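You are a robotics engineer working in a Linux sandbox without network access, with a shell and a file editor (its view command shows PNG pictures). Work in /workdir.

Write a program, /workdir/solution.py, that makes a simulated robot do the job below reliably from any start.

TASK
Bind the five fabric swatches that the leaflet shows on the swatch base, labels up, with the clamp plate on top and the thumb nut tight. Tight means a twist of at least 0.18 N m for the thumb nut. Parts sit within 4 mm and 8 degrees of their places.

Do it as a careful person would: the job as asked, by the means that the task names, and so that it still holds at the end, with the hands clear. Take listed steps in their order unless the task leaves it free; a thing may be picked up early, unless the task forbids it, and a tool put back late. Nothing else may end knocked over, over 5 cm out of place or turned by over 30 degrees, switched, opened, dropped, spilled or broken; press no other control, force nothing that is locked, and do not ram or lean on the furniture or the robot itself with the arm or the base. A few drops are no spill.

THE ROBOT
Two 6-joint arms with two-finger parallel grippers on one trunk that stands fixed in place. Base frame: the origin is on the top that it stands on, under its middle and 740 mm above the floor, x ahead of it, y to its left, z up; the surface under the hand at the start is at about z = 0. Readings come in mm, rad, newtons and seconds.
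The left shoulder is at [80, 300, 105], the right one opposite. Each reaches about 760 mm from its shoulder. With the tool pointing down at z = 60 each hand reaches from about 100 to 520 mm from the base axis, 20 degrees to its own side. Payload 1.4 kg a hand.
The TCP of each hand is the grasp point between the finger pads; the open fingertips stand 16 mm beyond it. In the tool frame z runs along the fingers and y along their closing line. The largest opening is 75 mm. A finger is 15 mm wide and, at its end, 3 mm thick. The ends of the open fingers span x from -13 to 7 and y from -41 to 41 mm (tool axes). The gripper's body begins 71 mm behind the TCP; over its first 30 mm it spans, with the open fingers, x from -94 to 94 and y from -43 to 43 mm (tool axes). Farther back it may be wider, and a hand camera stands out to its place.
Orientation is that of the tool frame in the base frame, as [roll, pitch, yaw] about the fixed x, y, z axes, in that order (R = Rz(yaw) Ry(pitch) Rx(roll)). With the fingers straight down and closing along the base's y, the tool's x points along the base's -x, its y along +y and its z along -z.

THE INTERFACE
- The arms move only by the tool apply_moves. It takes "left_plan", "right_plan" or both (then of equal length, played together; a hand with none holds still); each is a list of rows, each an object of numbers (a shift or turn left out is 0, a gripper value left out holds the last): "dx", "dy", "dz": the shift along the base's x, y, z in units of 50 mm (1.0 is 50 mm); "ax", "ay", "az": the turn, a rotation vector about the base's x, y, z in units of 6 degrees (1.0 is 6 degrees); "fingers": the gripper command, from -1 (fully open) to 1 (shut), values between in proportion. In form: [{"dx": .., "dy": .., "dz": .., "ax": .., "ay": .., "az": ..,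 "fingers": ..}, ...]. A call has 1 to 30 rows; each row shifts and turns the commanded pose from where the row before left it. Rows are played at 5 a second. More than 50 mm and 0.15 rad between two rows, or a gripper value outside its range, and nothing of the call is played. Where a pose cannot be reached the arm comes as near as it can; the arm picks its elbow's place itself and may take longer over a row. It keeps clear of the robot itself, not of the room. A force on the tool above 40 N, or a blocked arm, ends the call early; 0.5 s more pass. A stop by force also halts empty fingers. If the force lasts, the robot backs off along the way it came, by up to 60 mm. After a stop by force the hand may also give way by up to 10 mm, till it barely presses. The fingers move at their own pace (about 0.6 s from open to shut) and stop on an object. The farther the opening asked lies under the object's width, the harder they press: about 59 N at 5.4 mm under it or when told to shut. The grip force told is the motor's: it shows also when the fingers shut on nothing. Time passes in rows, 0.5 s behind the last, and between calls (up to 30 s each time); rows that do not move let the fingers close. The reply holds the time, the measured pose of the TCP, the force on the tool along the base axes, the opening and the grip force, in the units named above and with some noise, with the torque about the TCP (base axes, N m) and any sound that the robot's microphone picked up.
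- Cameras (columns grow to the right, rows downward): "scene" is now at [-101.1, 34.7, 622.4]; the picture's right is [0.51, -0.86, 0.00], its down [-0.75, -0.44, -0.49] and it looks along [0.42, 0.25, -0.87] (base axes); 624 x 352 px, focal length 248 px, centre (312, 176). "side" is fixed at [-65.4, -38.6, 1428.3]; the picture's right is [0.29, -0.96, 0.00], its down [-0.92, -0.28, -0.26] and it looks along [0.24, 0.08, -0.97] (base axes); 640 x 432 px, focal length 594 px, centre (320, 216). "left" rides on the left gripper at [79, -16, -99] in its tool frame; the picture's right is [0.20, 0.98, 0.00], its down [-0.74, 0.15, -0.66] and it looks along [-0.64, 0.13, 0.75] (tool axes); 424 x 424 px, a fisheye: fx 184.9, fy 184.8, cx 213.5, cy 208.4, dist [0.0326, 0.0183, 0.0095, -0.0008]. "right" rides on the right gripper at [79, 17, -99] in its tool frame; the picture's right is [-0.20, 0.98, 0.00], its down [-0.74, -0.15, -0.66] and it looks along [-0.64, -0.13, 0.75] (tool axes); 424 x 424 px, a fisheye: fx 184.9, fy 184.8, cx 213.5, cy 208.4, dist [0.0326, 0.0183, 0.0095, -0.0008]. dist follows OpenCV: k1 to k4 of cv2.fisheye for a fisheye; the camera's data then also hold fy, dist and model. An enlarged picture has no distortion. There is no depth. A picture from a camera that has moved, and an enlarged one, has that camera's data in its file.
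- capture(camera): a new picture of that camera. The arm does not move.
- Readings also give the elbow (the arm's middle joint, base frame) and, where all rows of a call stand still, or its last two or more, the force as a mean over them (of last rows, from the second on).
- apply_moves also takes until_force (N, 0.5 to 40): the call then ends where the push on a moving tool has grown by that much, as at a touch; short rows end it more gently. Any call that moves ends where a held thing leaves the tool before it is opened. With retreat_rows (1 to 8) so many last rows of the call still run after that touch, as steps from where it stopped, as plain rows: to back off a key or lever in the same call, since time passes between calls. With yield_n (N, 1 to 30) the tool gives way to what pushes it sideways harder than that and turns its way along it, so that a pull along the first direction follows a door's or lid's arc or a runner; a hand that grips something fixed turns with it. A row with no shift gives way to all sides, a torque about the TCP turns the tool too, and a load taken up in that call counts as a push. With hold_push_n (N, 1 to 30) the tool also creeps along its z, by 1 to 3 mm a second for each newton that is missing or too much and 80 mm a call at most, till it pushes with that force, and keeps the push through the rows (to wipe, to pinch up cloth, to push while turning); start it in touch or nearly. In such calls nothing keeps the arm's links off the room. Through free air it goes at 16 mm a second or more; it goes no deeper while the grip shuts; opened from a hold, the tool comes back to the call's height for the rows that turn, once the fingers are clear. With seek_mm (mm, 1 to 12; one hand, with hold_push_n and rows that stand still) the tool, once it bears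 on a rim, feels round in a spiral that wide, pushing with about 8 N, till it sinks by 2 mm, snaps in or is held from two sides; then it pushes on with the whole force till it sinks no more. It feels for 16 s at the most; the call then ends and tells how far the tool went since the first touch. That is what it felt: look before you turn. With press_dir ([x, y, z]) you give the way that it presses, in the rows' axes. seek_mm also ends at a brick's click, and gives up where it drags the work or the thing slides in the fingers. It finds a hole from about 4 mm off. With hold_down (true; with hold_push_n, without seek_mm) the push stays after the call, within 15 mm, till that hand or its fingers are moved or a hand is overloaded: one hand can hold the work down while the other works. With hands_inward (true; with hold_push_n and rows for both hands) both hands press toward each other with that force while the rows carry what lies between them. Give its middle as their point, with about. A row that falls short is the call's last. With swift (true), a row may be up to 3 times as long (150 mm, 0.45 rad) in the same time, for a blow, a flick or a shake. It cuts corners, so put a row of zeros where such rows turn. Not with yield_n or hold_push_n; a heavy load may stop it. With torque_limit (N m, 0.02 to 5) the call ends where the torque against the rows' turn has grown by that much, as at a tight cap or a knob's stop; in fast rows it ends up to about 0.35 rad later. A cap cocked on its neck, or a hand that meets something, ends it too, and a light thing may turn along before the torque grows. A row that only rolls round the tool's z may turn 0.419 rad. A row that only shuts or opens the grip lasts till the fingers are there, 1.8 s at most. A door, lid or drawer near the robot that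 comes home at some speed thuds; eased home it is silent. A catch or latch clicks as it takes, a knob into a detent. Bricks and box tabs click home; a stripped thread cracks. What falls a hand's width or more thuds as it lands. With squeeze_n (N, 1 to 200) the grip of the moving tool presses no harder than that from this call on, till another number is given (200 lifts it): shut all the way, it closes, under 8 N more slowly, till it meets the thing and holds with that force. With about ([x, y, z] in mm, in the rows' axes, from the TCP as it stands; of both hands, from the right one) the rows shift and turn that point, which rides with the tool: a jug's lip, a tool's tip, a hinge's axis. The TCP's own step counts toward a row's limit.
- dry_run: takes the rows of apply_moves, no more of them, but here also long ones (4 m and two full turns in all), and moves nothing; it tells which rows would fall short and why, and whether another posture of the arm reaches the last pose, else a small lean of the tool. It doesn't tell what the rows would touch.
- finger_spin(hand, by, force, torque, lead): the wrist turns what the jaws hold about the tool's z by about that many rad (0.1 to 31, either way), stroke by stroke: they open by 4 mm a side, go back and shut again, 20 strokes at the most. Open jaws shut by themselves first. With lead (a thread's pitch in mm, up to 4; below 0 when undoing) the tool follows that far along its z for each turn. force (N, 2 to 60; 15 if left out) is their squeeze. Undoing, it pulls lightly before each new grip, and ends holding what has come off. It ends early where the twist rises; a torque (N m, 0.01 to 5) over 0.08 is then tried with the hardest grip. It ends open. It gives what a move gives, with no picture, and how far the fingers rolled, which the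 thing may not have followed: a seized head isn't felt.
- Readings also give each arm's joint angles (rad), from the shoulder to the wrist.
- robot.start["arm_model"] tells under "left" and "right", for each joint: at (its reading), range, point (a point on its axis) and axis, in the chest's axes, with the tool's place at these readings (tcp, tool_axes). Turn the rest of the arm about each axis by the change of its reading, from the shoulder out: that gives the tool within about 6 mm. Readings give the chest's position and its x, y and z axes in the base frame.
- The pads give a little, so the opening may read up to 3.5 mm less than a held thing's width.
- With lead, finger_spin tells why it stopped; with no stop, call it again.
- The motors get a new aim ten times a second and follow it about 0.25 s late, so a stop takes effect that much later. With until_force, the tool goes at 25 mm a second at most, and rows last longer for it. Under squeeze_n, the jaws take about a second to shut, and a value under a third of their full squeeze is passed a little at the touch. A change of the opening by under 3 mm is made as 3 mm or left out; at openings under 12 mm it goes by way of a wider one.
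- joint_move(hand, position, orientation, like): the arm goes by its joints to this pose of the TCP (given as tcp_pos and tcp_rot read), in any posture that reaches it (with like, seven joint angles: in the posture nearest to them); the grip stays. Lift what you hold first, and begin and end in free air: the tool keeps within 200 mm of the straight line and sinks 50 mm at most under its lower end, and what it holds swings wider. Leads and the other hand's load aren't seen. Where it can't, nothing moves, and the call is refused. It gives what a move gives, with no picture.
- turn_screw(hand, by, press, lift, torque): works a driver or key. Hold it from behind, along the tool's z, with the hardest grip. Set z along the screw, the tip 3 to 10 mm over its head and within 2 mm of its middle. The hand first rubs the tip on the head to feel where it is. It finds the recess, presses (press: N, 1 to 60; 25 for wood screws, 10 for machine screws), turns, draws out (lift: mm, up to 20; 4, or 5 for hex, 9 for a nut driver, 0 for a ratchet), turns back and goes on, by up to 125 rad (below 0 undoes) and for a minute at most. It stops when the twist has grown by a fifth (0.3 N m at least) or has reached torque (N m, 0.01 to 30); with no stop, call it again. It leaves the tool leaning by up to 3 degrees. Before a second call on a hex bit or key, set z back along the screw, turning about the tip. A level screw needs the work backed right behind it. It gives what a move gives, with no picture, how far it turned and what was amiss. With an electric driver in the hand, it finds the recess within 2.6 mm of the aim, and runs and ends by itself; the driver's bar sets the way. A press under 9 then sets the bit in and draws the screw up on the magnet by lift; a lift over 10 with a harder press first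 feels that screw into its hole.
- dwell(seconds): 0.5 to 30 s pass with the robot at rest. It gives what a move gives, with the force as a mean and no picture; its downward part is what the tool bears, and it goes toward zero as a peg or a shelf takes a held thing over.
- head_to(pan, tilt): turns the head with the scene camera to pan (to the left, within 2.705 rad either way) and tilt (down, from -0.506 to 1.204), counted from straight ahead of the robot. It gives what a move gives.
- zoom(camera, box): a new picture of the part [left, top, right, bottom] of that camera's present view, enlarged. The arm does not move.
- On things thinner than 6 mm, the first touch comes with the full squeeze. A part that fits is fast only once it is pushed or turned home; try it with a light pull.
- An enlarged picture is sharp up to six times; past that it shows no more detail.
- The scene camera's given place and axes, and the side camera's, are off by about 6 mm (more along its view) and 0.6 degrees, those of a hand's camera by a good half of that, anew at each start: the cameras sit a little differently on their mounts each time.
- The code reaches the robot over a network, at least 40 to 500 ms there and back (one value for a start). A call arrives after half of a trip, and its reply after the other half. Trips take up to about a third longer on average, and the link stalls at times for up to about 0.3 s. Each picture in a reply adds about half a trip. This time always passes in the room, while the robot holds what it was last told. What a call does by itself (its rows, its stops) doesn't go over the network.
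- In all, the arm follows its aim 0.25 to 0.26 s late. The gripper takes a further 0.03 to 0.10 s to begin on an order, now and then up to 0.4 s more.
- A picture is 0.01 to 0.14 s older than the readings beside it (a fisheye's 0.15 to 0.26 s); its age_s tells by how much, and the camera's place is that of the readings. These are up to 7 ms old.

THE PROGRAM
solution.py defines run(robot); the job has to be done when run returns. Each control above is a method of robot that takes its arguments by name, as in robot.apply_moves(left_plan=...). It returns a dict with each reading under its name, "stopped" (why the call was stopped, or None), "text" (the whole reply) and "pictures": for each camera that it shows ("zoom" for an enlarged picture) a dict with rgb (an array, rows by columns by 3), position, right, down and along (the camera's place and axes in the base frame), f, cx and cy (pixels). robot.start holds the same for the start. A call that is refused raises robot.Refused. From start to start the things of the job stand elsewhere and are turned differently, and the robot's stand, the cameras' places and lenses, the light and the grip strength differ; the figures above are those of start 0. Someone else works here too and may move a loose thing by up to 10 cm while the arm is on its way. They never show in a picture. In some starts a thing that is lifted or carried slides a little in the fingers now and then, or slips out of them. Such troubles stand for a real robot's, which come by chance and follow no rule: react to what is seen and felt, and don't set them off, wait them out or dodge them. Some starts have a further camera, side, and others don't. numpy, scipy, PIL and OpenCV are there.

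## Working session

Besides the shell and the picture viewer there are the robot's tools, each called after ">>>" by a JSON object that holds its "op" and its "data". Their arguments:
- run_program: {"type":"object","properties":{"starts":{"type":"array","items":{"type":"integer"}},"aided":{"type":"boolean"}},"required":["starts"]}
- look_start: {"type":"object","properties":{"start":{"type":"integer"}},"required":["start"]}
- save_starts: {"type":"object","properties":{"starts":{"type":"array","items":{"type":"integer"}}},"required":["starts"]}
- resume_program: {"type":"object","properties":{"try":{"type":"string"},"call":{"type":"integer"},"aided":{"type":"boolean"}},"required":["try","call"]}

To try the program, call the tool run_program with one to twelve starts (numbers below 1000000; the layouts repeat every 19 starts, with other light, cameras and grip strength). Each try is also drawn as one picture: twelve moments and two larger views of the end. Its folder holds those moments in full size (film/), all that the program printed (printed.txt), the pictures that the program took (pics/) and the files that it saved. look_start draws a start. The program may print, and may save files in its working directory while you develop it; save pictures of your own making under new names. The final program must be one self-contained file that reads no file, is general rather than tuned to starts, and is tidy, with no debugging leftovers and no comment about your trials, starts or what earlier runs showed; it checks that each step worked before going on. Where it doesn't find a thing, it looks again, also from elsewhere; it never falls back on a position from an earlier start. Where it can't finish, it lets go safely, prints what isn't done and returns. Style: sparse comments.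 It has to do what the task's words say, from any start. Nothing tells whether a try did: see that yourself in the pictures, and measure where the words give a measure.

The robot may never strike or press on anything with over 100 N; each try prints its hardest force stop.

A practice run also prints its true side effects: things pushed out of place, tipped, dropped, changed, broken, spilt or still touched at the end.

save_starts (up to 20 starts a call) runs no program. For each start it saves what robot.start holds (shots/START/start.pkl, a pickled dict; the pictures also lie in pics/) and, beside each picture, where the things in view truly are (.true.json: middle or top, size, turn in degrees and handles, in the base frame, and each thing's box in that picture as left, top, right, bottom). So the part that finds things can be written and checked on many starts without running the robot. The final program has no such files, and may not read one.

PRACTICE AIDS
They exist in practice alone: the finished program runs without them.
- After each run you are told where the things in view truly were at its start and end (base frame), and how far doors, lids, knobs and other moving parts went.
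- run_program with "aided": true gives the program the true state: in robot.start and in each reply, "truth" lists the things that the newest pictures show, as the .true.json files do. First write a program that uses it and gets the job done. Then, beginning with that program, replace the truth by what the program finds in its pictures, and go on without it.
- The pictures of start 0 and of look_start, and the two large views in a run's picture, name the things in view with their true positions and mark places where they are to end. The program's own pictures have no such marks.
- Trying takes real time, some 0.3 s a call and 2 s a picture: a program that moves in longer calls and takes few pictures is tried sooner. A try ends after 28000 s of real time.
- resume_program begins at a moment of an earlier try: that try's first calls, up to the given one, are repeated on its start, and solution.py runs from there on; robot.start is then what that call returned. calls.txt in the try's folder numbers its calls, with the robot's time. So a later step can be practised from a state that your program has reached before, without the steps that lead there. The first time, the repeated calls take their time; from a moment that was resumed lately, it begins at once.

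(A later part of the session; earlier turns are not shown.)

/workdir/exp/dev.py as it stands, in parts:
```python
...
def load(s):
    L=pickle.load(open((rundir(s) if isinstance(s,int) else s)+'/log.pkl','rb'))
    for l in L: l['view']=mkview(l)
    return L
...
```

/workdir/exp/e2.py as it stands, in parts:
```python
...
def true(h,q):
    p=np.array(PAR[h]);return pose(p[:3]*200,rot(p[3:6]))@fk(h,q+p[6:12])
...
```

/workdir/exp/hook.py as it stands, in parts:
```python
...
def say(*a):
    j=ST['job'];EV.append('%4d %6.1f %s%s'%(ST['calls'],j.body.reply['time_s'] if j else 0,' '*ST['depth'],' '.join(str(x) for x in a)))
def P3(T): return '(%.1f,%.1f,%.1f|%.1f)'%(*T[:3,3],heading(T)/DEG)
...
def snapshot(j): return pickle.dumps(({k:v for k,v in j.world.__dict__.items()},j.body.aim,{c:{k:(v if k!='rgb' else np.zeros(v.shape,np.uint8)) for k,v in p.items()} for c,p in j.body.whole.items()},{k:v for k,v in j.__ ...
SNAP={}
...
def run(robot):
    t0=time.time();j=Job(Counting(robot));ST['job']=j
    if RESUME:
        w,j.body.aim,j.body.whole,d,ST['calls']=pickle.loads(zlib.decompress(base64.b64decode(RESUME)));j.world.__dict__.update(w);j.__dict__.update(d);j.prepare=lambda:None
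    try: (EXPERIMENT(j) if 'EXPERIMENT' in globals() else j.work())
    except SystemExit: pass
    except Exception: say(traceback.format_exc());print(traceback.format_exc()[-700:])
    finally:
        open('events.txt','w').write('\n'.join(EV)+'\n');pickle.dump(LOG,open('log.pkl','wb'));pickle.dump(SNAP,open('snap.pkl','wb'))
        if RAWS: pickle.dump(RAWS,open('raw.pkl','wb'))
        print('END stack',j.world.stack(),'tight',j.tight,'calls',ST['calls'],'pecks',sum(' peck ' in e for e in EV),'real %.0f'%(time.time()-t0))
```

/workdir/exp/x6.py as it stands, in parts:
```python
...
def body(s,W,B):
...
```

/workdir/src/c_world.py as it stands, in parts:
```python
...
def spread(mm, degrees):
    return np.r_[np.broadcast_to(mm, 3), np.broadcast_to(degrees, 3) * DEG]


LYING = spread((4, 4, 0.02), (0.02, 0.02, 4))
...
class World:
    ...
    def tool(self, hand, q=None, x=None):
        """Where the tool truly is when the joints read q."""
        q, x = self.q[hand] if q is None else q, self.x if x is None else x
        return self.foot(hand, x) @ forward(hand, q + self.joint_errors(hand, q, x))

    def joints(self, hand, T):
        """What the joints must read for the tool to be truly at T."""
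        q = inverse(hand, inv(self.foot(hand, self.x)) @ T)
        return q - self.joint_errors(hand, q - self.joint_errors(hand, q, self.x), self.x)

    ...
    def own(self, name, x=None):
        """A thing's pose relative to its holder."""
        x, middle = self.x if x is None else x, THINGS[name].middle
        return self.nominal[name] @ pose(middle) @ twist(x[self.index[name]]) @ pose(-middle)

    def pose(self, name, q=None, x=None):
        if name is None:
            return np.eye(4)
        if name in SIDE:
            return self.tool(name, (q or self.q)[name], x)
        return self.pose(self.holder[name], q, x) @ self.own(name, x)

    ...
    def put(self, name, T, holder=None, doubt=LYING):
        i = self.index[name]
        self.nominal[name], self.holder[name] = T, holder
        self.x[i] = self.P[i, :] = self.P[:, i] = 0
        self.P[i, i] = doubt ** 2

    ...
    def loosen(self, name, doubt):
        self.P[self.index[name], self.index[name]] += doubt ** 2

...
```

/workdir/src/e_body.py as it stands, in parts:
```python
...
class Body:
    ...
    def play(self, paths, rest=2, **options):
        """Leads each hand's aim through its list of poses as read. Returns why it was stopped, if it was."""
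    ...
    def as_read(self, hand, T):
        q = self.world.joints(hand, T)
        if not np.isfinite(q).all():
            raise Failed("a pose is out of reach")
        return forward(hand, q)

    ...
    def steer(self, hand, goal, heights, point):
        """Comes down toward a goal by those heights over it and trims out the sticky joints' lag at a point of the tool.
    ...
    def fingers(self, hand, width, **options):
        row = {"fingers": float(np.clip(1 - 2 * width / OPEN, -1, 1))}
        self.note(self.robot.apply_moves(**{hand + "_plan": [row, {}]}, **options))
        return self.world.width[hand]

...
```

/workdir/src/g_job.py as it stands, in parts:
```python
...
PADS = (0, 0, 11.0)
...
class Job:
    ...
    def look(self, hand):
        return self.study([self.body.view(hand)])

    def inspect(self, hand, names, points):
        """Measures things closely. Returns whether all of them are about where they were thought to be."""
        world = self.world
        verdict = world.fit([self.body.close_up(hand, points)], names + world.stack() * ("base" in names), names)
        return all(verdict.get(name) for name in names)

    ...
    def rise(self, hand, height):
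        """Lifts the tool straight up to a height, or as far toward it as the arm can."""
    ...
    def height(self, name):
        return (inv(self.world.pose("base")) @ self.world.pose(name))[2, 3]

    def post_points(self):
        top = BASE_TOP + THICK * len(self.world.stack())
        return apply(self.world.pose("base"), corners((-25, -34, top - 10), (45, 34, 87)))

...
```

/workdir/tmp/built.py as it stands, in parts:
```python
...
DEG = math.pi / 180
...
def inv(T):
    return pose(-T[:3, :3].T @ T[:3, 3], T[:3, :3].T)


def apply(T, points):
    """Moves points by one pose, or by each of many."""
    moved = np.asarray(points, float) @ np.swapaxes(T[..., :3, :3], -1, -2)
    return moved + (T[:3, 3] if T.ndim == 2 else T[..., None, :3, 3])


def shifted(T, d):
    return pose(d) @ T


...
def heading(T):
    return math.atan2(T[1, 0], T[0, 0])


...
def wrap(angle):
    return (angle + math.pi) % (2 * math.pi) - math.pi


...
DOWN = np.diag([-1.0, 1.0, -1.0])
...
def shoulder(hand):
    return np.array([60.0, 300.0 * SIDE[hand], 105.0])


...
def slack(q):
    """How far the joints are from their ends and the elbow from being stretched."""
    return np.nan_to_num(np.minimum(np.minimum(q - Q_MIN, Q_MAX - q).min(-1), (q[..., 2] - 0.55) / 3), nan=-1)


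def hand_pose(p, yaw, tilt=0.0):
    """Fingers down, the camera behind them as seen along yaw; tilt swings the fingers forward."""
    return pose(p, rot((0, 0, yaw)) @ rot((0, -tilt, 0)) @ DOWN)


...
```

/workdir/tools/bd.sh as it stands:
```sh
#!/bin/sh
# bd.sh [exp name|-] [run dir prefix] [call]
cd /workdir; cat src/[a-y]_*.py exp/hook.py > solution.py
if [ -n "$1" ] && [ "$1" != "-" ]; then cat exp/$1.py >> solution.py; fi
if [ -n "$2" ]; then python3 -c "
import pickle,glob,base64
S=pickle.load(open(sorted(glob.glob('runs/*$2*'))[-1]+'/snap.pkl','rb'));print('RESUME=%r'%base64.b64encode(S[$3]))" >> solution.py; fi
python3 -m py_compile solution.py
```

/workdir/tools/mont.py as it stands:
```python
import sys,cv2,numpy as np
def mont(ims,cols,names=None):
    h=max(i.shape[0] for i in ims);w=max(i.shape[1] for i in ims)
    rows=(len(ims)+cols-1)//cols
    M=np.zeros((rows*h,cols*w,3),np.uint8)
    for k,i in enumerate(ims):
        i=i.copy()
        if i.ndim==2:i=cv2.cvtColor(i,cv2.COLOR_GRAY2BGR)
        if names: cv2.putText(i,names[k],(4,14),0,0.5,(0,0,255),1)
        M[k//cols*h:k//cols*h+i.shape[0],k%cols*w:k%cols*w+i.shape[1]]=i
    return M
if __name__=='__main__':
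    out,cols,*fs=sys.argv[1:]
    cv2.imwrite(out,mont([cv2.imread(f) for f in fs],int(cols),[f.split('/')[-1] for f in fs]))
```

```bash
cd /workdir; ls runs/016*; cut -c1-210 runs/016_start22/events.txt
```

```text
runs/016_start22:
calls.txt
events.txt
film
film.png
log.pkl
pics
printed.txt
snap.pkl
solution.py

runs/016_start23:
calls.txt
events.txt
film
film.png
log.pkl
pics
printed.txt
snap.pkl
solution.py
   5    5.2 == step
   5    5.2 search
  13    6.4  study scene seen ['pink book', 'base', 'blue', 'green', 'orange', 'purple', 'brown', 'cream', 'grey', 'plate', 'nut'] lost ['brown book']
  13    6.4 == step
  13    6.4 shift_base
  17   25.2   study left seen ['base', 'purple', 'brown'] lost ['brown book']
  19   26.9   inspect ['base'] True
  27   35.5  round [-0.75 -0.42 -0.15] F [4.6, -2.0, 1.2] trim [ 1.44 -2.47  0.09]
  28   36.9  fingers 0 -> 35.5 58.2
  32   45.4  study left seen ['base', 'purple', 'brown'] lost ['brown book']
  32   45.4 == step
  32   45.4 take blue right (45.0,0.0,17.0|-0.0)
  36   58.8   study right seen ['pink book', 'blue', 'purple', 'nut'] lost ['brown book']
  38   60.9   inspect ['blue'] True
  43   65.7  round [ 0.11  0.71 -0.03] F [0.1, -0.7, 4.1] trim [ 1.78  1.05 -2.87]
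  44   67.4  fingers 0 -> 55.1 58.5
  45   69.6 put_down blue right (199.1,-31.3,0.0|-148.9)
  48   74.3  study right seen ['base', 'blue', 'green', 'purple'] lost ['brown book']
  55   83.4 == step
  55   83.4 take blue left (17.3,-0.0,17.8|-0.0)
  57   90.9   route left 3 [[92.0, 526.0, 160.0], [318.0, 99.0, 111.0], [183.0, -41.0, 73.0]]
  61  100.8   study left seen ['base', 'blue', 'green', 'purple'] lost ['brown book']
  63  102.8   inspect ['blue'] True
  68  107.2  round [ 0.13 -0.41 -0.25] F [0.2, 0.8, 2.9] trim [-1.67  0.26 -0.33]
  69  108.9  fingers 0 -> 55.1 58.0
  70  111.1 bind blue left
  70  111.1  sight blue left
  70  111.1   route left 3 [[186.0, -43.0, 64.0], [287.0, 42.0, 123.0], [375.0, 153.0, 121.0]]
  72  114.8   study left seen ['base', 'blue', 'green', 'orange', 'purple', 'cream', 'nut'] lost ['brown book']
  74  116.6   inspect ['base', 'blue'] True [-13.04 -47.63  96.22] [ 0.29  0.39 -0.14]
  85  128.2  peck [0. 0. 0.] -> [ 0.22  0.04 81.61] [0.43 0.03 0.15] F [5.4, -3.8, 1.0] trim [-1.22  1.39  3.07]
  85  128.2  lower blue left [0. 0. 0.]
 101  147.7  inspect ['base', 'blue'] True [-0.71 -0.63 16.16] [0.   0.05 1.68]
 101  147.7 == step
 101  147.7 take green left (17.3,-0.0,17.8|-0.0)
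 102  149.7   route left 3 [[375.0, 109.0, 114.0], [354.0, 154.0, 127.0], [288.0, 225.0, 73.0]]
 104  152.6   study left seen ['base', 'blue', 'green', 'orange', 'brown', 'cream', 'grey'] lost ['brown book']
 106  154.6   inspect ['green'] True
 111  159.4  round [0.58 0.08 0.3 ] F [0.2, 0.5, 3.8] trim [-1.88 -0.07 -0.  ]
 112  161.3  fingers 0 -> 55.1 58.1
 113  163.3 bind green left
 113  163.3  sight green left
 115  165.5   study left seen ['base', 'blue', 'green', 'orange', 'purple', 'cream', 'nut'] lost ['brown book']
 117  167.4   inspect ['base', 'green'] True [-12.4  -47.73  98.14] [0.21 0.54 0.4 ]
 140  189.7  peck [0. 0. 0.] -> [ 0.56 -1.05 86.12] [0.34 0.1  0.14] F [2.9, -1.5, 12.4] trim [-2.12  1.7   1.29]
 150  199.7  peck [-1.09  1.    0.  ] -> [ 0.08  0.41 85.89] [ 0.47  0.32 -0.06] F [3.3, -1.3, 12.4] trim [-3.01  1.36  0.7 ]
 176  223.6  peck [ 0.16 -1.81  0.  ] -> [ 0.74 -1.45 85.9 ] [0.47 0.32 0.11] F [2.4, -1.8, 13.5] trim [-1.86  0.4   1.61]
 186  233.6  peck [1.28 1.67 0.  ] -> [ 2.03  1.4  81.49] [ 0.28  0.04 -0.02] F [2.4, -1.6, 1.5] trim [-1.22  0.04  0.83]
 186  233.6  lower green left [1.28 1.67 0.  ]
 199  248.9  inspect ['base', 'green'] True [-1.06  0.3  26.38] [-0.03  0.1   0.3 ]
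 199  248.9 == step
 199  248.9 take orange left (17.3,-0.0,17.8|-0.0)
 200  251.1   route left 3 [[378.0, 99.0, 114.0], [429.0, 199.0, 104.0], [424.0, 424.0, 73.0]]
 202  255.3   study left seen ['orange', 'brown', 'cream', 'grey'] lost ['brown book']
 204  257.5   inspect ['orange'] True
 209  262.1  round [-0.04  0.06 -0.36] F [-0.5, -0.3, 4.0] trim [-1.98 -0.3   0.9 ]
 210  263.8  fingers 0 -> 55.1 57.4
 211  265.8 bind orange left
 211  265.8  sight orange left
 214  270.5   study left seen ['green', 'orange', 'purple', 'cream'] lost ['brown book']
 216  272.3   inspect ['base', 'orange'] True [ -7.52 -50.9   98.43] [-0.4  -0.45  0.13]
 231  287.5  peck [0. 0. 0.] -> [ 0.19 -1.29 85.62] [-0.2  -0.46  0.32] F [2.5, -2.9, 11.7] trim [ 3.63 -2.39 -0.36]
 253  308.0  peck [-1.09  1.    0.  ] -> [-0.92  0.99 85.71] [-0.31 -0.4   0.23] F [2.5, -2.7, 10.7] trim [ 3.72 -3.76 -0.04]
 259  314.5  peck [ 0.16 -1.81  0.  ] -> [-0.84 -1.61 86.1 ] [-0.31 -0.51  0.46] F [2.8, -3.7, 8.4] trim [ 4.42 -4.29  1.02]
 281  334.9  peck [1.28 1.67 0.  ] -> [ 0.75  1.25 81.91] [-0.39 -0.74  0.13] F [2.0, -1.8, 1.9] trim [ 4.13 -3.85 -0.05]
 281  334.9  lower orange left [1.28 1.67 0.  ]
 292  347.5  inspect ['base', 'orange'] True [-0.85 -0.33 36.37] [-0.02  0.09  0.57]
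 292  347.5 == step
 292  347.5 take brown left (19.5,-0.0,17.8|-0.0)
 296  353.2   study left seen ['base', 'orange', 'brown', 'cream'] lost ['brown book']
 298  355.2   inspect ['brown'] True
 303  360.2  round [-0.76  0.35 -0.66] F [-1.3, -0.8, 2.6] trim [-3.76  0.87  0.47]
 304  361.4  fingers 0 -> 55.1 58.0
 305  363.6 bind brown left
 305  363.6  sight brown left
 305  363.6   route left 3 [[489.0, 194.0, 65.0], [386.0, 153.0, 122.0], [373.0, 153.0, 122.0]]
 308  367.8   study left seen ['orange', 'brown', 'cream', 'nut'] lost ['brown book']
 310  369.6   inspect ['base', 'brown'] True [ -5.99 -50.06  98.67] [-0.05 -0.57  0.3 ]
 325  384.9  peck [0. 0. 0.] -> [-0.25 -0.75 81.27] [-0.5 -0.7  0.6] F [1.6, -0.6, 2.4] trim [ 3.75 -1.31 -0.91]
 325  384.9  lower brown left [0. 0. 0.]
 335  396.1  inspect ['base', 'brown'] True [-0.54 -0.44 46.32] [-0.03  0.08  0.7 ]
 335  396.1 == step
 335  396.1 take cream left (17.3,-0.0,17.8|-0.0)
 336  398.3   route left 3 [[369.0, 106.0, 118.0], [377.0, 173.0, 144.0], [398.0, 329.0, 73.0]]
 338  402.2   study left seen ['base', 'cream', 'grey'] lost ['brown book']
 340  404.6   inspect ['cream'] True
 345  409.5  round [ 0.11 -0.24 -0.4 ] F [0.6, 2.0, 5.0] trim [ 4.15 -3.75 -2.79]
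 346  411.2  fingers 0 -> 55.1 58.1
 347  413.6 bind cream left
 347  413.6  sight cream left
 349  416.0   study left seen ['orange', 'purple', 'brown', 'cream'] lost ['brown book']
 351  418.1   inspect ['base', 'cream'] True [ -4.4  -51.43  99.81] [-0.38 -0.47 -0.08]
 366  433.8  peck [0. 0. 0.] -> [-0.35 -0.32 85.58] [-0.23 -0.3   0.17] F [1.4, -1.2, 11.3] trim [ 4.87 -2.5  -1.78]
 372  440.4  peck [-1.09  1.    0.  ] -> [-1.46  1.   85.53] [-0.35 -0.41  0.25] F [2.6, -1.5, 12.2] trim [ 4.61 -3.08 -2.26]
 398  464.2  peck [ 0.16 -1.81  0.  ] -> [ 0.56 -2.18 85.73] [-0.46 -0.46  0.39] F [3.0, -1.1, 10.3] trim [ 4.45 -4.01 -1.19]
 420  484.7  peck [1.28 1.67 0.  ] -> [ 1.87  2.62 82.75] [-0.64 -0.57  0.08] F [0.5, 1.4, 2.6] trim [ 4.72 -4.97 -2.47]
 420  484.7  lower cream left [1.28 1.67 0.  ]
 436  509.0  inspect ['base', 'cream'] True [-0.3   0.31 56.18] [-0.01  0.01 -0.31]
 436  509.0 == step
 436  509.0 take plate right (35.0,0.0,17.0|180.0)
 437  511.1   route left 3 [[371.0, 104.0, 116.0], [374.0, 321.0, 152.0], [93.0, 529.0, 162.0]]
 441  522.9   study right seen ['pink book', 'plate'] lost ['brown book']
 443  525.1   inspect ['plate'] True
 448  529.8  round [ 0.6   0.3  -0.13] F [0.1, 0.7, 2.1] trim [ 0.92 -1.92 -1.04]
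 449  531.5  fingers 0 -> 54.8 58.2
 450  533.8 put_down plate right (196.1,-132.2,0.0|86.9)
 452  537.0   doubt ['nut']
 452  537.0  study right seen ['purple', 'plate'] lost ['brown book']
 459  546.7 == step
 459  546.7 take plate left (19.5,-0.0,17.8|-0.0)
 461  554.7   route left 3 [[93.0, 527.0, 162.0], [338.0, 92.0, 125.0], [198.0, -113.0, 73.0]]
 464  564.9   study left seen ['purple', 'plate', 'nut'] lost ['brown book']
 466  566.9   inspect ['plate'] True
 471  571.7  round [ 0.06  0.14 -0.55] F [0.8, -1.1, 6.9] trim [-1.73  1.19 -1.98]
 472  573.4  fingers 0 -> 54.8 58.2
 473  575.6 bind plate left
 473  575.6  sight plate left
 473  575.6   route left 3 [[198.0, -118.0, 68.0], [305.0, 16.0, 125.0], [373.0, 152.0, 121.0]]
 475  580.3   study left seen ['purple', 'brown', 'cream', 'plate', 'nut'] lost ['brown book']
 477  582.2   inspect ['base', 'plate'] True [ -6.69 -44.43  96.16] [ 0.16 -1.03 -1.41]
 492  597.3  peck [0. 0. 0.] -> [ 1.51 -0.51 84.29] [-0.15 -0.68 -0.64] F [0.1, -1.6, 10.6] trim [ 1.4   2.79 -1.78]
 498  603.8  peck [-1.09  1.    0.  ] -> [-1.7   0.38 83.98] [-0.15 -0.68 -0.59] F [2.0, -1.6, 11.7] trim [ 2.31  2.48 -1.49]
 504  610.3  peck [ 0.16 -1.81  0.  ] -> [ 0.33 -1.64 84.44] [-0.14 -0.56 -0.47] F [3.1, -2.1, 8.0] trim [ 1.54  1.73 -1.24]
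 530  634.3  peck [1.28 1.67 0.  ] -> [ 1.45  2.14 84.17] [-0.15 -0.68 -0.99] F [2.1, -0.6, 2.2] trim [ 2.09  2.09 -0.47]
 536  640.9  peck [-2.31 -0.41  0.  ] -> [-2.55 -0.46 84.33] [-0.14 -0.57 -0.47] F [1.0, -1.8, 9.6] trim [ 2.32  0.77 -1.37]
 562  664.8  peck [ 2.17 -1.38  0.  ] -> [ 3.11 -1.48 84.39] [-0.31 -0.67 -0.92] F [1.8, -1.2, 10.0] trim [ 2.76  0.35 -1.98]
 576  678.3  peck [-0.72  2.68  0.  ] -> [-0.4   2.94 84.6 ] [-0.3  -0.55 -0.98] F [1.0, -0.2, 7.3] trim [ 1.24  0.37 -1.87]
 602  702.2  peck [-1.37 -2.64  0.  ] -> [ 0.36 -2.99 84.15] [-0.29 -0.55 -0.52] F [-0.8, -0.4, 8.3] trim [ 0.94 -0.15 -3.07]
 603  703.6  sight plate left
 605  705.2   study left seen ['brown', 'cream', 'plate', 'nut'] lost ['brown book']
 607  707.4   inspect ['base', 'plate'] True [ -9.24 -49.12  98.07] [-0.48 -0.38 -0.28]
 626  726.4  peck [0. 0. 0.] -> [ 1.19 -0.91 84.1 ] [-0.31 -0.58 -0.83] F [1.0, -0.9, 10.5] trim [ 1.74  2.06 -2.47]
 632  732.9  peck [-1.09  1.    0.  ] -> [-0.53  1.85 84.62] [-0.2  -0.48 -1.1 ] F [0.3, 1.0, 3.2] trim [ 1.24  0.25 -1.39]
 658  756.8  peck [ 0.16 -1.81  0.  ] -> [-1.15 -1.21 83.62] [ 0.03 -0.32 -0.68] F [0.0, -0.2, 2.4] trim [ 3.11  1.07 -2.35]
 658  756.8  lower plate left [ 0.16 -1.81  0.  ]
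 674  786.4   FAIL the plate part does not go onto the second post
 674  786.4 recover
 676  789.4 == step
 676  789.4 put_down plate left (389.0,215.4,0.0|96.8)
 676  789.4  route left 3 [[369.0, 107.0, 113.0], [352.0, 201.0, 135.0], [387.0, 235.0, 63.0]]
 678  794.4  study left seen ['base', 'green', 'orange', 'brown', 'cream', 'plate'] lost ['brown book']
 685  803.6 == step
 685  803.6 take plate left (17.3,-0.0,17.8|-0.0)
 688  807.0   study left seen ['base', 'blue', 'green', 'orange', 'cream', 'plate'] lost ['brown book']
 690  809.0   inspect ['plate'] True
 695  813.6  round [ 0.13 -0.91 -0.66] F [0.0, -0.8, 6.2] trim [0.44 1.03 3.36]
 696  815.3  fingers 0 -> 54.8 57.9
 697  817.3 bind plate left
 697  817.3  sight plate left
 699  821.1    doubt ['orange']
 699  821.1   study left seen ['purple', 'brown', 'cream', 'plate', 'nut'] lost ['brown book']
 701  823.1   inspect ['base', 'plate'] True [ -8.14 -48.81  90.79] [-0.14 -1.29 -0.49]
 708  831.4  peck [0. 0. 0.] -> [ 0.   -0.28 80.17] [ 0.02 -1.05 -0.41] F [2.7, -2.0, 1.4] trim [ 0.72 -0.19  3.91]
 708  831.4  lower plate left [0. 0. 0.]
 717  842.7  inspect ['base', 'plate'] True [-0.11 -0.59 66.04] [-0.    0.    0.52]
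 717  842.7 == step
 717  842.7 take nut right (-4.6,-3.9,18.3|-140.0)
 718  845.8   route left 3 [[372.0, 105.0, 110.0], [356.0, 275.0, 171.0], [93.0, 528.0, 161.0]]
 721  858.5   study right seen ['base', 'purple', 'nut'] lost ['brown book']
 723  860.6   inspect ['nut'] True
 728  865.3  round [-0.15 -0.79  0.56] F [0.0, -0.6, 2.7] trim [ 1.28  3.07 -1.21]
 729  866.8  fingers 0 -> 24.4 58.0
 730  869.1 put_down nut right (288.7,-21.0,0.0|-64.0)
 732  872.9  study right seen ['base', 'green', 'orange', 'purple', 'cream', 'plate', 'nut'] lost ['brown book']
 739  882.9 == step
 739  882.9 take nut left (0.0,0.0,18.0|-60.0)
 741  892.6   route left 3 [[92.0, 527.0, 155.0], [347.0, 93.0, 132.0], [288.0, -22.0, 73.0]]
 743  901.5   study left seen ['base', 'blue', 'purple', 'cream', 'nut'] lost ['brown book']
 745  903.5   inspect ['nut'] True
 750  908.1  round [-0.36 -0.26  0.13] F [0.6, 1.1, 2.5] trim [-0.24 -0.8   2.96]
 751  909.5  fingers 0 -> 24.4 57.9
 752  911.5 bind nut left
 752  911.5  sight nut left
 752  911.5   route left 4 [[285.0, -19.0, 59.0], [326.0, 42.0, 111.0], [351.0, 89.0, 125.0], [364.0, 108.0, 121.0]]
 755  915.7    doubt ['green', 'orange', 'cream']
 755  915.7   study left seen ['base', 'blue', 'brown', 'plate', 'nut'] lost ['brown book']
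 757  917.8   inspect ['base', 'nut'] True [23.19 -2.18 98.54] [ 1.2  -0.06 -1.25]
 772  932.8  peck [0. 4. 0.] -> [ 1.1   3.18 85.13] [0.55 0.13 0.18] F [3.8, -1.2, 10.7] trim [ 0.41  2.73 -1.97]
 778  939.5  peck [0. 0. 0.] -> [-0.41 -0.64 82.66] [0.35 0.06 0.35] F [5.3, -2.4, 6.5] trim [ 0.56  3.05 -2.79]
 778  939.5  start_nut left
```

```bash
cd /workdir; cat > exp/n1.py <<'EOF'

def turning(j,hand,z=97):
    W=j.world;post=apply(W.pose('base'),(0,0,z));d=post-shoulder(hand)
    yaws=math.atan2(d[1],d[0])+np.arange(150,-151,-3)*DEG
    q=W.joints(hand,np.array([hand_pose(post,y) for y in yaws]))
    ok=slack(q)>0.04
    runs=[list(g) for k,g in itertools.groupby(range(len(ok)),lambda i:ok[i]) if k]
    return yaws[max(runs,key=len)]
def turn(j,hand,y0,y1,z0,z1,step=0.12,**o):
    n=max(1,math.ceil(abs(y1-y0)/step));B=j.world.pose('base')
    path=[shifted(j.body.as_read(hand,hand_pose(apply(B,(0,0,z0+(z1-z0)*k/n)),y0+(y1-y0)*k/n)),j.body.trim) for k in range(1,n+1)]
    r=j.body.play({hand:path},**o);R=j.body.reply
    T=inv(B)@j.world.tool(hand)
    say('turn %.0f -> %.0f'%(y0/DEG,y1/DEG),'at %.1f'%(yaw_of(j,hand)/DEG),T[:3,3],'F',R[hand+'_contact_force'],'T',R[hand+'_torque'],'w',R[hand+'_width'],R[hand+'_finger_force'],R.get('sound'),r)
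    return r
def yaw_of(j,hand): return heading(j.world.tool(hand)@pose(R=DOWN))
def start_nut(j,hand):
    W=j.world;b=j.body
    SNAP[ST['calls']]=zlib.compress(snapshot(j));say('== snap')
    yaws=turning(j,hand);y=yaws[len(yaws)//2]+wrap(yaw_of(j,hand)-yaws[len(yaws)//2])
    z=(inv(W.pose('base'))@W.tool(hand))[2,3]-2
    turn(j,hand,y,yaws[0],z,z)
    turn(j,hand,yaws[0],yaws[-1],z,z-0.6,torque_limit=0.3)
    h=j.height('nut');b.fingers(hand,45);say(b.reply['text'][-300:])
    W.put('nut',pose((0,0,83.5)),'base',spread((0.3,0.3,1.5),(0.1,0.1,0.1)))
    for k in range(20):
        SNAP[ST['calls']]=zlib.compress(snapshot(j));say('== snap')
        z=W.own('nut')[2,3]+20
        yaws=turning(j,hand);y=yaws[len(yaws)//2]+wrap(yaw_of(j,hand)-yaws[len(yaws)//2])
        turn(j,hand,y,yaws[0],z,z)
        W.loosen('base',LYING/2);W.loosen('nut',spread((0,0,0.7),0))
        j.inspect(hand,['base','nut'],j.post_points());say('base',P3(W.pose('base')))
        e=b.steer(hand,hand_pose(apply(W.pose('base'),(0,0,z)),yaws[0]),(0,0,0),PADS);say('err',e)
        b.fingers(hand,0,squeeze_n=25)
        r=turn(j,hand,yaws[0],yaws[-1],z,z-0.6,torque_limit=0.25)
        b.fingers(hand,45)
        if r: break
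    j.rise(hand,140);j.look(hand)
    raise SystemExit
Job.start_nut=start_nut
EOF
tools/bd.sh n1 016_start22 739; grep -n "739\|740" runs/016_start22/calls.txt | head -3
```

```text
639:639 739.4 s apply_moves
640:640 740.3 s apply_moves
739:739 882.9 s apply_moves
```

>>> {"op": "resume_program", "data": {"try": "016_start22", "call": 739}}

```text
start 22: the program ran to its end; ended at 883 s after 0 calls; force stops 0; side effects: none; picture: runs/017_start22/film.png
truly, at the start (base frame, mm): swatch base middle [399.0, 81.0, 44.0], turned -84.0 degrees; blue swatch middle [343.0, -194.0, 5.0], turned -91.0 degrees; green swatch middle [239.0, 209.0, 5.0], turned -74.0 degrees; orange swatch middle [387.0, 424.0, 5.0], turned -92.0 degrees; brown swatch middle [459.0, 200.0, 5.0], turned -101.0 degrees; cream swatch middle [385.0, 326.0, 5.0], turned -84.0 degrees; clamp plate middle [207.0, -334.0, 5.0], turned -70.0 degrees; thumb nut middle [494.0, -174.0, 7.0], turned -40.0 degrees; pink catalogue middle [404.0, -455.0, 9.0], turned -93.0 degrees; purple swatch middle [354.0, -120.0, 5.0], turned 90.0 degrees; grey swatch middle [354.0, 500.0, 5.0], turned 90.0 degrees; leaflet middle [656.0, 140.0, 133.0], turned -92.0 degrees; brown catalogue middle [414.0, 655.0, 9.0], turned -86.0 degrees
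truly, at the end (base frame, mm): swatch base middle [301.0, 94.0, 44.0], turned -83.0 degrees; blue swatch middle [309.0, 93.0, 23.0], turned -81.0 degrees; green swatch middle [322.0, 96.0, 33.0], turned -83.0 degrees; orange swatch middle [334.0, 97.0, 43.0], turned -82.0 degrees; brown swatch middle [346.0, 99.0, 53.0], turned -82.0 degrees; cream swatch middle [358.0, 101.0, 63.0], turned -84.0 degrees; clamp plate middle [378.0, 104.0, 73.0], turned 98.0 degrees; thumb nut middle [293.0, -23.0, 7.0], turned -101.0 degrees; purple swatch middle [354.0, -120.0, 5.0], turned 90.0 degrees; grey swatch middle [354.0, 500.0, 5.0], turned 90.0 degrees; brown catalogue middle [414.0, 655.0, 9.0], turned -86.0 degrees; leaflet middle [656.0, 140.0, 133.0], turned -92.0 degrees
~^^^^^^
  File "solution.py", line 1719, in snapshot
    def snapshot(j): return pickle.dumps(({k:v for k,v in j.world.__dict__.items()},j.body.aim,{c:{k:(v if k!='rgb' else np.zeros(v.shape,np.uint8)) for k,v in p.items()} for c,p in j.body.whole.items()},{k:v for k,v in j.__dict__.items() if k not in('world','body','planner')},ST['calls']))
                            ~~~~~~~~~~~~^^^^^^^^^^^^^^^^^^^^^^^^^^^^^^^^^^^^^^^^^^^^^^^^^^^^^^^^^^^^^^^^^^^^^^^^^^^^^^^^^^^^^^^^^^^^^^^^^^^^^^^^^^^^^^^^^^^^^^^^^^^^^^^^^^^^^^^^^^^^^^^^^^^^^^^^^^^^^^^^^^^^^^^^^^^^^^^^^^^^^^^^^^^^^^^^^^^^^^^^^^^^^^^^^^^^^^^^^^^^^^^^^^^^^^^^^^^^^^^^^^^^^^^^^^^
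AttributeError: Can't get local object 'run.<locals>.<lambda>'

END stack ['blue', 'green', 'orange', 'brown', 'cream', 'plate'] tight False calls 739 pecks 0 real 0
```

```bash
cd /workdir; sed -i 's/j.prepare=lambda:None/Job.prepare=lambda s:None/' exp/hook.py; tools/bd.sh n1 016_start22 739
```

```text
(no output)
```

>>> {"op": "resume_program", "data": {"try": "016_start22", "call": 739}}

```text
start 22: the program ran to its end; ended at 1230 s after 162 calls; force stops 0; side effects: none; picture: runs/018_start22/film.png
truly, at the start (base frame, mm): swatch base middle [399.0, 81.0, 44.0], turned -84.0 degrees; blue swatch middle [343.0, -194.0, 5.0], turned -91.0 degrees; green swatch middle [239.0, 209.0, 5.0], turned -74.0 degrees; orange swatch middle [387.0, 424.0, 5.0], turned -92.0 degrees; brown swatch middle [459.0, 200.0, 5.0], turned -101.0 degrees; cream swatch middle [385.0, 326.0, 5.0], turned -84.0 degrees; clamp plate middle [207.0, -334.0, 5.0], turned -70.0 degrees; thumb nut middle [494.0, -174.0, 7.0], turned -40.0 degrees; pink catalogue middle [404.0, -455.0, 9.0], turned -93.0 degrees; purple swatch middle [354.0, -120.0, 5.0], turned 90.0 degrees; grey swatch middle [354.0, 500.0, 5.0], turned 90.0 degrees; leaflet middle [656.0, 140.0, 133.0], turned -92.0 degrees; brown catalogue middle [414.0, 655.0, 9.0], turned -86.0 degrees
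truly, at the end (base frame, mm): swatch base middle [302.0, 91.0, 44.0], turned -84.0 degrees; blue swatch middle [310.0, 92.0, 23.0], turned -83.0 degrees; green swatch middle [322.0, 96.0, 33.0], turned -87.0 degrees; orange swatch middle [334.0, 97.0, 43.0], turned -87.0 degrees; brown swatch middle [347.0, 98.0, 53.0], turned -87.0 degrees; cream swatch middle [360.0, 97.0, 63.0], turned -82.0 degrees; clamp plate middle [380.0, 100.0, 73.0], turned 96.0 degrees; thumb nut middle [394.0, 101.0, 85.0], turned 126.0 degrees; leaflet middle [656.0, 140.0, 133.0], turned -92.0 degrees; purple swatch middle [354.0, -120.0, 5.0], turned 90.0 degrees; pink catalogue middle [404.0, -455.0, 9.0], turned -93.0 degrees; grey swatch middle [354.0, 500.0, 5.0], turned 90.0 degrees
Trying again: the hand does not get round the nut part.
END stack ['blue', 'green', 'orange', 'brown', 'cream', 'plate', 'nut'] tight False calls 901 pecks 2 real 424
```

```bash
cd /workdir; cut -c1-230 $(ls -d runs/*|tail -1)/events.txt
```

```text
 739  882.9 == step
 739  882.9 take nut left (0.0,0.0,18.0|-60.0)
 741  892.9   route left 3 [[92.0, 526.0, 155.0], [343.0, 81.0, 119.0], [288.0, -22.0, 73.0]]
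 743  901.6    doubt ['cream']
 743  901.6   study left seen ['base', 'blue', 'purple', 'nut'] lost ['brown book']
 745  903.9   inspect ['nut'] True
 750  908.5   FAIL the hand does not get round the nut part
 750  908.5 recover
 752  912.0 == step
 752  912.0 take nut left (0.0,0.0,18.0|100.0)
 753  915.3   route left 3 [[287.0, -24.0, 69.0], [249.0, 7.0, 72.0], [287.0, -23.0, 73.0]]
 756  923.6    doubt ['orange', 'brown']
 756  923.6   study left seen ['base', 'blue', 'green', 'purple', 'cream', 'plate', 'nut'] lost ['brown book']
 758  926.2   inspect ['nut'] True
 763  931.0  round [ 0.05  0.56 -1.16] F [-0.2, 1.4, 2.9] trim [ 3.47 -5.93  1.38]
 764  932.4  fingers 0 -> 24.4 57.7
 765  934.6 bind nut left
 765  934.6  sight nut left
 765  934.6   route left 3 [[289.0, -17.0, 63.0], [291.0, 41.0, 104.0], [364.0, 108.0, 122.0]]
 769  945.7    doubt ['blue', 'green', 'orange', 'brown', 'cream']
 769  945.7   study left seen ['base', 'plate', 'nut'] lost ['brown book']
 771  947.9   inspect ['base', 'nut'] True [ 22.77  -7.49 100.68] [ 0.47 -0.82  1.2 ]
 778  955.6  peck [0. 4. 0.] -> [ 0.48  3.84 84.62] [ 0.57 -0.43  0.86] F [2.5, -0.9, 12.3] trim [ 2.57 -0.65 -3.64]
 796  972.7  peck [0. 0. 0.] -> [ 0.13 -0.83 82.66] [ 0.13 -0.56  1.09] F [5.7, -2.5, 5.0] trim [ 2.5  -0.82 -2.06]
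 796  972.7  == snap
 797  974.0  turn 88 -> 92 at 91.6 [  0.24   0.3  100.51] F [5.5, -2.4, 7.6] T [0.17, 0.09, -0.22] w 24.4 57.8 None None
 799  982.7  turn 92 -> -148 at -145.9 [-2.11 -2.41 99.63] F [0.8, -1.7, 3.6] T [-0.15, -0.16, 0.09] w 24.4 58.2 None None
 800  983.9  0.0
right_joint angles: [-1.395, 0.003, 0.0, 1.676, 1.461, 1.578, 0.009]
right_elbow: [63.8, -321.1, 369.0]
left joints allow a turn about the tool's z of: [0.0, -4.189]
chest position: [-0.2, 0.0, 104.9]
chest axes: [[1.0, 0.0, 0.0], [0.0, 1.0, 0.0], [0.0, 0.0, 1.0]]
head pan, tilt: [-0.002, 0.948]
 800  983.9  == snap
 802  992.7  turn -147 -> 92 at 92.5 [ -1.34  -2.78 101.91] F [5.8, -1.2, 1.4] T [0.06, 0.03, -0.04] w 45.1 0.0 None None
 803  992.7   doubt ['plate']
 803  992.7  inspect ['base', 'nut'] {'nut': True, 'cream': True, 'plate': False} [ 0.   0.  83.5] [0. 0. 0.]
 803  992.7  base (387.1,105.8,0.1|-173.5)
 806  995.8  err [-1.83 -0.85  0.04]
 807  997.8  fingers 0 -> 24.4 22.1
 809 1006.5  turn 92 -> -148 at -146.0 [ -0.26  -0.71 102.77] F [4.3, -2.2, 1.4] T [-0.13, -0.19, 0.08] w 24.4 21.5 None None
 810 1007.7  == snap
 812 1016.6  turn -147 -> 92 at 92.4 [  1.25  -0.2  102.43] F [6.9, -2.3, 2.2] T [0.07, 0.04, -0.06] w 44.8 0.0 None None
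 813 1016.6   doubt ['plate']
 813 1016.6  inspect ['base', 'nut'] {'nut': True, 'cream': True, 'plate': False} [ 0.   0.  83.5] [0. 0. 0.]
 813 1016.6  base (387.1,105.8,0.1|-173.5)
 816 1019.7  err [ 0.84 -0.78  0.96]
 817 1022.0  fingers 0 -> 24.4 22.4
 819 1030.6  turn 92 -> -148 at -146.3 [ -0.9   -0.82 103.66] F [4.2, -3.8, 2.6] T [-0.19, -0.11, 0.1] w 24.4 23.0 None None
 820 1031.8  == snap
 822 1040.5  turn -147 -> 92 at 92.3 [ -0.22   0.18 102.12] F [1.1, 0.3, -1.1] T [0.08, 0.03, -0.01] w 44.4 0.0 None None
 823 1040.5   doubt ['plate']
 823 1040.5  inspect ['base', 'nut'] {'nut': True, 'cream': True, 'plate': False} [ 0.   0.  83.5] [0. 0. 0.]
 823 1040.5  base (387.1,105.8,0.1|-173.5)
 826 1043.6  err [-0.55 -0.07  1.27]
 827 1045.7  fingers 0 -> 24.4 21.0
 829 1054.3  turn 92 -> -148 at -146.4 [ -0.95  -1.33 103.56] F [4.6, -4.3, 2.1] T [-0.13, -0.14, 0.07] w 24.4 20.5 None None
 830 1055.5  == snap
 832 1064.2  turn -147 -> 92 at 92.5 [ -0.63  -0.68 103.44] F [6.0, -2.1, 1.7] T [0.07, 0.02, -0.05] w 44.4 0.0 None None
 833 1064.2   doubt ['plate']
 833 1064.2  inspect ['base', 'nut'] {'nut': True, 'cream': True, 'plate': False} [ 0.   0.  83.5] [0. 0. 0.]
 833 1064.2  base (387.1,105.8,0.1|-173.5)
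 836 1067.3  err [ 0.22  0.63 -0.44]
 837 1069.6  fingers 0 -> 24.4 22.1
 839 1078.2  turn 92 -> -148 at -145.9 [ -0.63  -0.44 103.67] F [4.6, -2.8, 3.4] T [-0.12, -0.07, 0.06] w 24.4 21.6 None None
 840 1079.5  == snap
 842 1088.2  turn -147 -> 92 at 92.2 [  0.27  -0.76 103.14] F [3.8, -0.9, -0.2] T [0.07, 0.03, -0.07] w 45.5 0.1 None None
 843 1088.2   doubt ['cream']
 843 1088.2  inspect ['base', 'nut'] {'nut': True, 'cream': False, 'plate': True} [ 0.   0.  83.5] [0. 0. 0.]
 843 1088.2  base (387.1,105.8,0.1|-173.5)
 846 1091.3  err [ 0.53 -0.26  0.66]
 847 1093.6  fingers 0 -> 24.4 21.7
 849 1102.2  turn 92 -> -148 at -146.2 [ -1.24  -1.18 103.97] F [4.9, -4.3, 2.0] T [-0.08, -0.12, 0.03] w 24.4 21.5 None None
 850 1103.5  == snap
 852 1112.1  turn -147 -> 92 at 92.3 [  0.47   0.12 103.13] F [6.7, -2.0, 1.8] T [0.08, 0.07, -0.03] w 45.5 0.0 None None
 853 1112.1   doubt ['cream']
 853 1112.1  inspect ['base', 'nut'] {'nut': True, 'cream': False, 'plate': True} [ 0.   0.  83.5] [0. 0. 0.]
 853 1112.1  base (387.1,105.8,0.1|-173.5)
 856 1115.3  err [-0.18  0.35 -0.14]
 857 1117.5  fingers 0 -> 24.4 21.8
 859 1126.2  turn 92 -> -148 at -146.3 [ -1.4   -0.85 104.27] F [-6.3, 4.7, -0.2] T [-0.09, -0.19, 0.04] w 24.4 21.9 None None
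 860 1127.4  == snap
 862 1136.2  turn -147 -> 92 at 92.3 [  0.27   0.25 104.14] F [-1.1, 1.7, -1.3] T [0.05, 0.02, -0.06] w 45.5 0.2 None None
 863 1136.2   doubt ['cream', 'plate']
 863 1136.2  inspect ['base', 'nut'] {'nut': True, 'cream': False, 'plate': False} [ 0.   0.  83.5] [0. 0. 0.]
 863 1136.2  base (387.1,105.8,0.1|-173.5)
 866 1139.4  err [-0.94  0.57 -1.56]
 867 1141.6  fingers 0 -> 24.4 22.1
 869 1150.3  turn 92 -> -148 at -146.3 [ -0.46  -0.67 103.26] F [4.8, -2.8, 3.5] T [-0.11, -0.1, 0.07] w 24.4 21.8 None None
 870 1151.5  == snap
 872 1160.2  turn -147 -> 92 at 92.4 [ -0.57  -0.28 101.66] F [6.3, -2.1, 1.5] T [0.05, 0.04, -0.07] w 45.5 0.0 None None
 873 1160.2   doubt ['cream']
 873 1160.2  inspect ['base', 'nut'] {'nut': True, 'cream': False, 'plate': True} [ 0.   0.  83.5] [0. 0. 0.]
 873 1160.2  base (387.1,105.8,0.1|-173.5)
 876 1163.4  err [ 0.11 -0.06  0.83]
 877 1165.6  fingers 0 -> 24.4 21.8
 879 1174.3  turn 92 -> -148 at -145.5 [  0.27   0.29 103.26] F [5.0, -3.2, 0.3] T [-0.14, -0.11, 0.18] w 24.4 21.9 None None
 880 1175.5  == snap
 882 1184.2  turn -147 -> 92 at 92.2 [  0.35  -0.06 102.85] F [6.6, -1.5, 1.5] T [0.08, 0.01, -0.04] w 45.5 0.0 None None
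 883 1184.2  inspect ['base', 'nut'] {'nut': True, 'cream': True, 'plate': True} [ 0.   0.  83.5] [0. 0. 0.]
 883 1184.2  base (387.1,105.8,0.1|-173.5)
 886 1187.3  err [-0.61  0.78 -0.26]
 887 1189.3  fingers 0 -> 24.4 21.8
 889 1201.9  turn 92 -> -148 at -145.9 [  0.18  -0.43 102.96] F [4.5, -4.9, 1.8] T [-0.04, -0.1, 0.16] w 24.8 24.3 None None
 890 1203.1  == snap
 892 1211.8  turn -147 -> 92 at 92.1 [ -0.12   0.31 103.03] F [6.7, -2.5, 2.2] T [0.08, 0.01, -0.05] w 44.8 0.1 None None
 893 1211.8   doubt ['cream']
 893 1211.8  inspect ['base', 'nut'] {'nut': True, 'cream': False, 'plate': True} [ 0.   0.  83.5] [0. 0. 0.]
 893 1211.8  base (387.1,105.8,0.1|-173.5)
 896 1214.9  err [-0.03  0.37  0.37]
 897 1216.9  fingers 0 -> 24.8 22.3
 898 1227.3  STOP stopped in row 25 (left hand): the held thing left the tool; the commanded pose is now the measured one
 898 1227.3  turn 92 -> -148 at -77.2 [  1.94 -13.56 106.93] F [-0.5, 1.2, 0.0] T [-0.04, 0.0, 0.02] w 0.0 23.7 None stopped in row 25 (left hand): the held thing left the tool; the commanded pose is now the measured one
 901 1230.1   doubt ['green', 'orange', 'brown', 'nut']
 901 1230.1  study left seen ['base', 'blue', 'cream', 'plate'] lost ['brown book']
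```

```bash
cd /workdir; cat tools/ml.py; python3 tools/ml.py 018_start22 '[T("insp")[i] for i in (3,4,8,11,12,13)]' 2>&1 | tail -3; python3 -c "
import json,glob
f=sorted(glob.glob('shots/22/pics/*scene*.true.json')+glob.glob('shots/3/pics/*scene*.true.json'))
print(f)
d=json.load(open(f[0]))
for t in (d if isinstance(d,list) else d['things']):
    if 'base' in t.get('name','') or 'nut' in t.get('name','') or 'blue' in t.get('name',''): print(t)
"
```

```text
import sys,pickle,cv2,glob
sys.path.insert(0,'/workdir/tools')
from mont import mont
d=sorted(glob.glob('/workdir/runs/*'+sys.argv[1]+'*'))[-1];L=pickle.load(open(d+'/log.pkl','rb'))
idx=list(range(len(L)))
if len(sys.argv)>2: idx=eval(sys.argv[2],{'I':idx,'T':lambda *t:[i for i in idx if any(x in L[i][0] for x in t)],'C':lambda a,b:[i for i in idx if a<=int(L[i][0].split()[0])<=b]})
print(d,len(L),len(idx));idx=idx[:16]
cv2.imwrite('/workdir/tmp/a.png',mont([cv2.imdecode(L[i][3],1) for i in idx],min(4,len(idx)),[L[i][0] for i in idx]))
                            ~~~~^^^^^^^^^^^^^^^^^^^^^^^^^^^^^^^^^^^^^^^^^^^^^^^^^^^^^^^^^^^^^^^^^^^^^^^^^^^^^^^^^^^^^^^^^^^^^^^^^^^^^^^^^^^^^^^^^^^^^^^^^^^^^^^^^^^^^^^^^^^^^^^^^^^^^^^
  File "<string>", line 1, in <module>
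IndexError: list index out of range
['shots/3/pics/000_scene.true.json']
{'name': 'swatch base', 'centre': [399.0, 81.0, 44.0], 'size': [94.0, 255.0, 87.0], 'yaw': -84.0, 'tilt': 0, 'foot_top_z': [0.0, 87.0], 'box': [272, 106, 310, 193]}
{'name': 'blue swatch', 'centre': [343.0, -194.0, 5.0], 'size': [56.0, 210.0, 10.0], 'yaw': -91.0, 'tilt': 0, 'foot_top_z': [0.0, 10.0], 'box': [379, 142, 407, 211]}
{'name': 'thumb nut', 'centre': [494.0, -174.0, 7.0], 'size': [26.0, 26.0, 14.0], 'yaw': -40.0, 'tilt': 0, 'foot_top_z': [0.0, 14.0], 'box': [376, 126, 385, 134]}
```

```bash
cd /workdir; python3 tools/ml.py 018_start22 '[T("insp")[i] for i in (2,3,7,10,11,12)]' 2>&1 | tail -3; ls runs/018_start22/pics | tail -5; ls runs/018_start22/film
```

```text
/workdir/runs/018_start22 17 6
946_zoom.png
956_zoom.json
956_zoom.png
965_left.json
965_left.png
00_881s.png
01_927s.png
02_927s.png
03_981s.png
04_1038s.png
05_1038s.png
06_1094s.png
07_1094s.png
08_1152s.png
09_1213s.png
10_1213s.png
11_1230s.png
```

View /workdir/tmp/a.png

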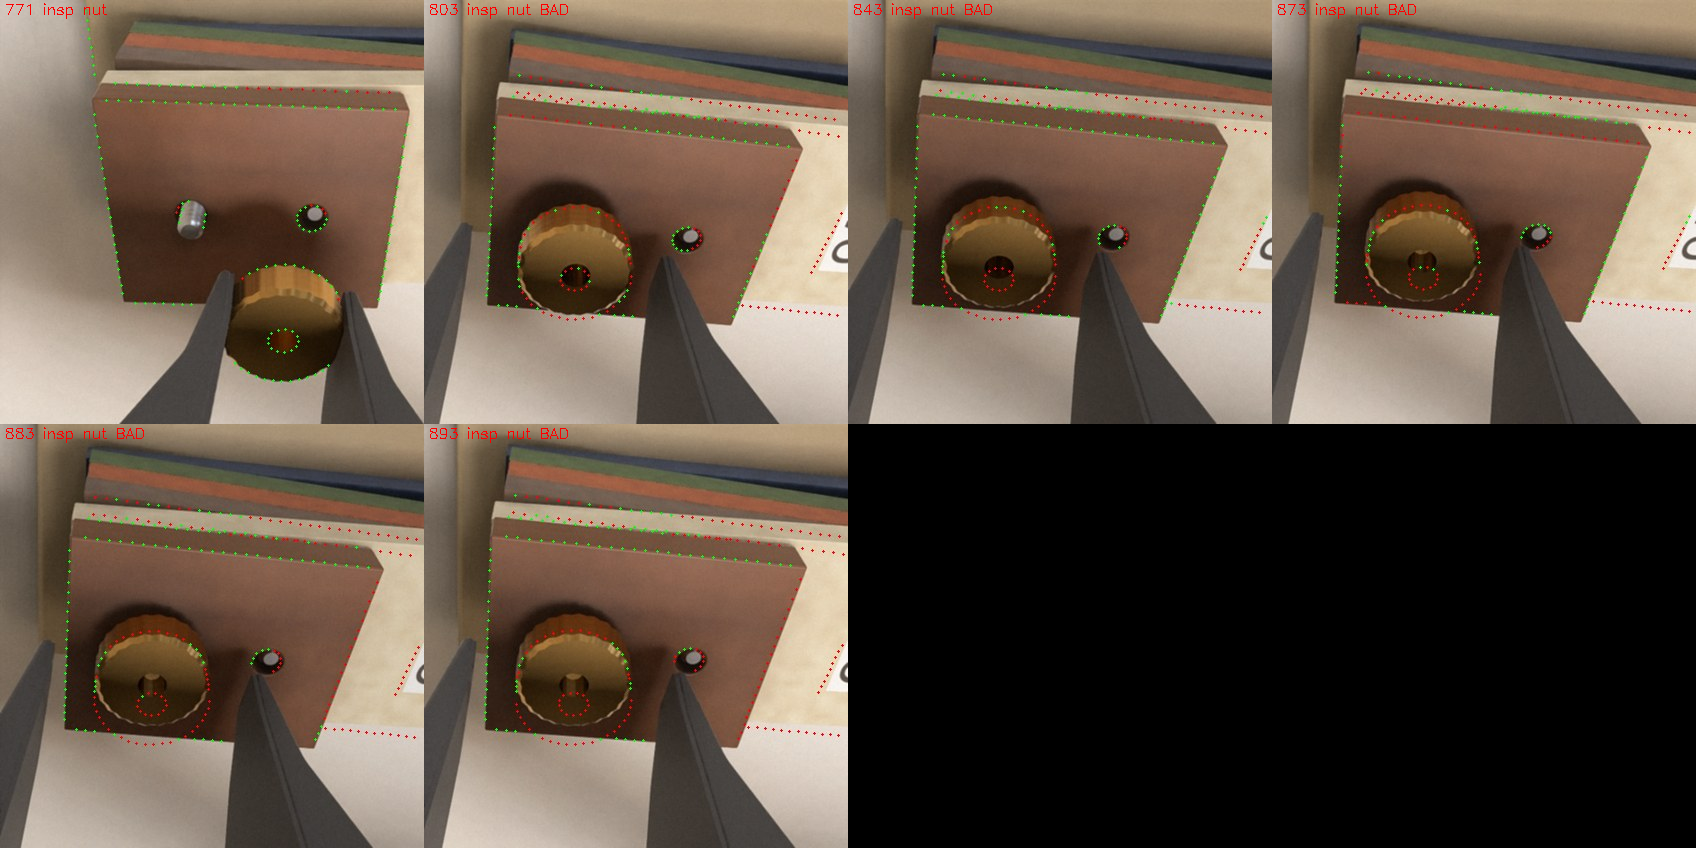

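```bash
cd /workdir; python3 - <<'EOF'
import glob,cv2,numpy as np,sys
sys.path.insert(0,'tools')
from mont import mont
fs=sorted(glob.glob('runs/016_start22/pics/*zoom.png'))
print([f.split('/')[-1] for f in fs])
sel=[fs[i] for i in (8,11,12,14)]
cv2.imwrite('tmp/a.png',np.hstack([cv2.imread(f) for f in sel]))
EOF
```

```text
['002_zoom.png', '004_zoom.png', '009_zoom.png', '010_zoom.png', '011_zoom.png', '012_zoom.png', '013_zoom.png', '015_zoom.png', '023_zoom.png', '048_zoom.png', '079_zoom.png', '092_zoom.png', '124_zoom.png', '129_zoom.png', '142_zoom.png', '231_zoom.png', '237_zoom.png', '250_zoom.png', '330_zoom.png', '337_zoom.png', '349_zoom.png', '376_zoom.png', '381_zoom.png', '393_zoom.png', '481_zoom.png', '489_zoom.png', '513_zoom.png', '525_zoom.png', '659_zoom.png', '744_zoom.png', '756_zoom.png', '772_zoom.png', '778_zoom.png', '801_zoom.png', '814_zoom.png']
```

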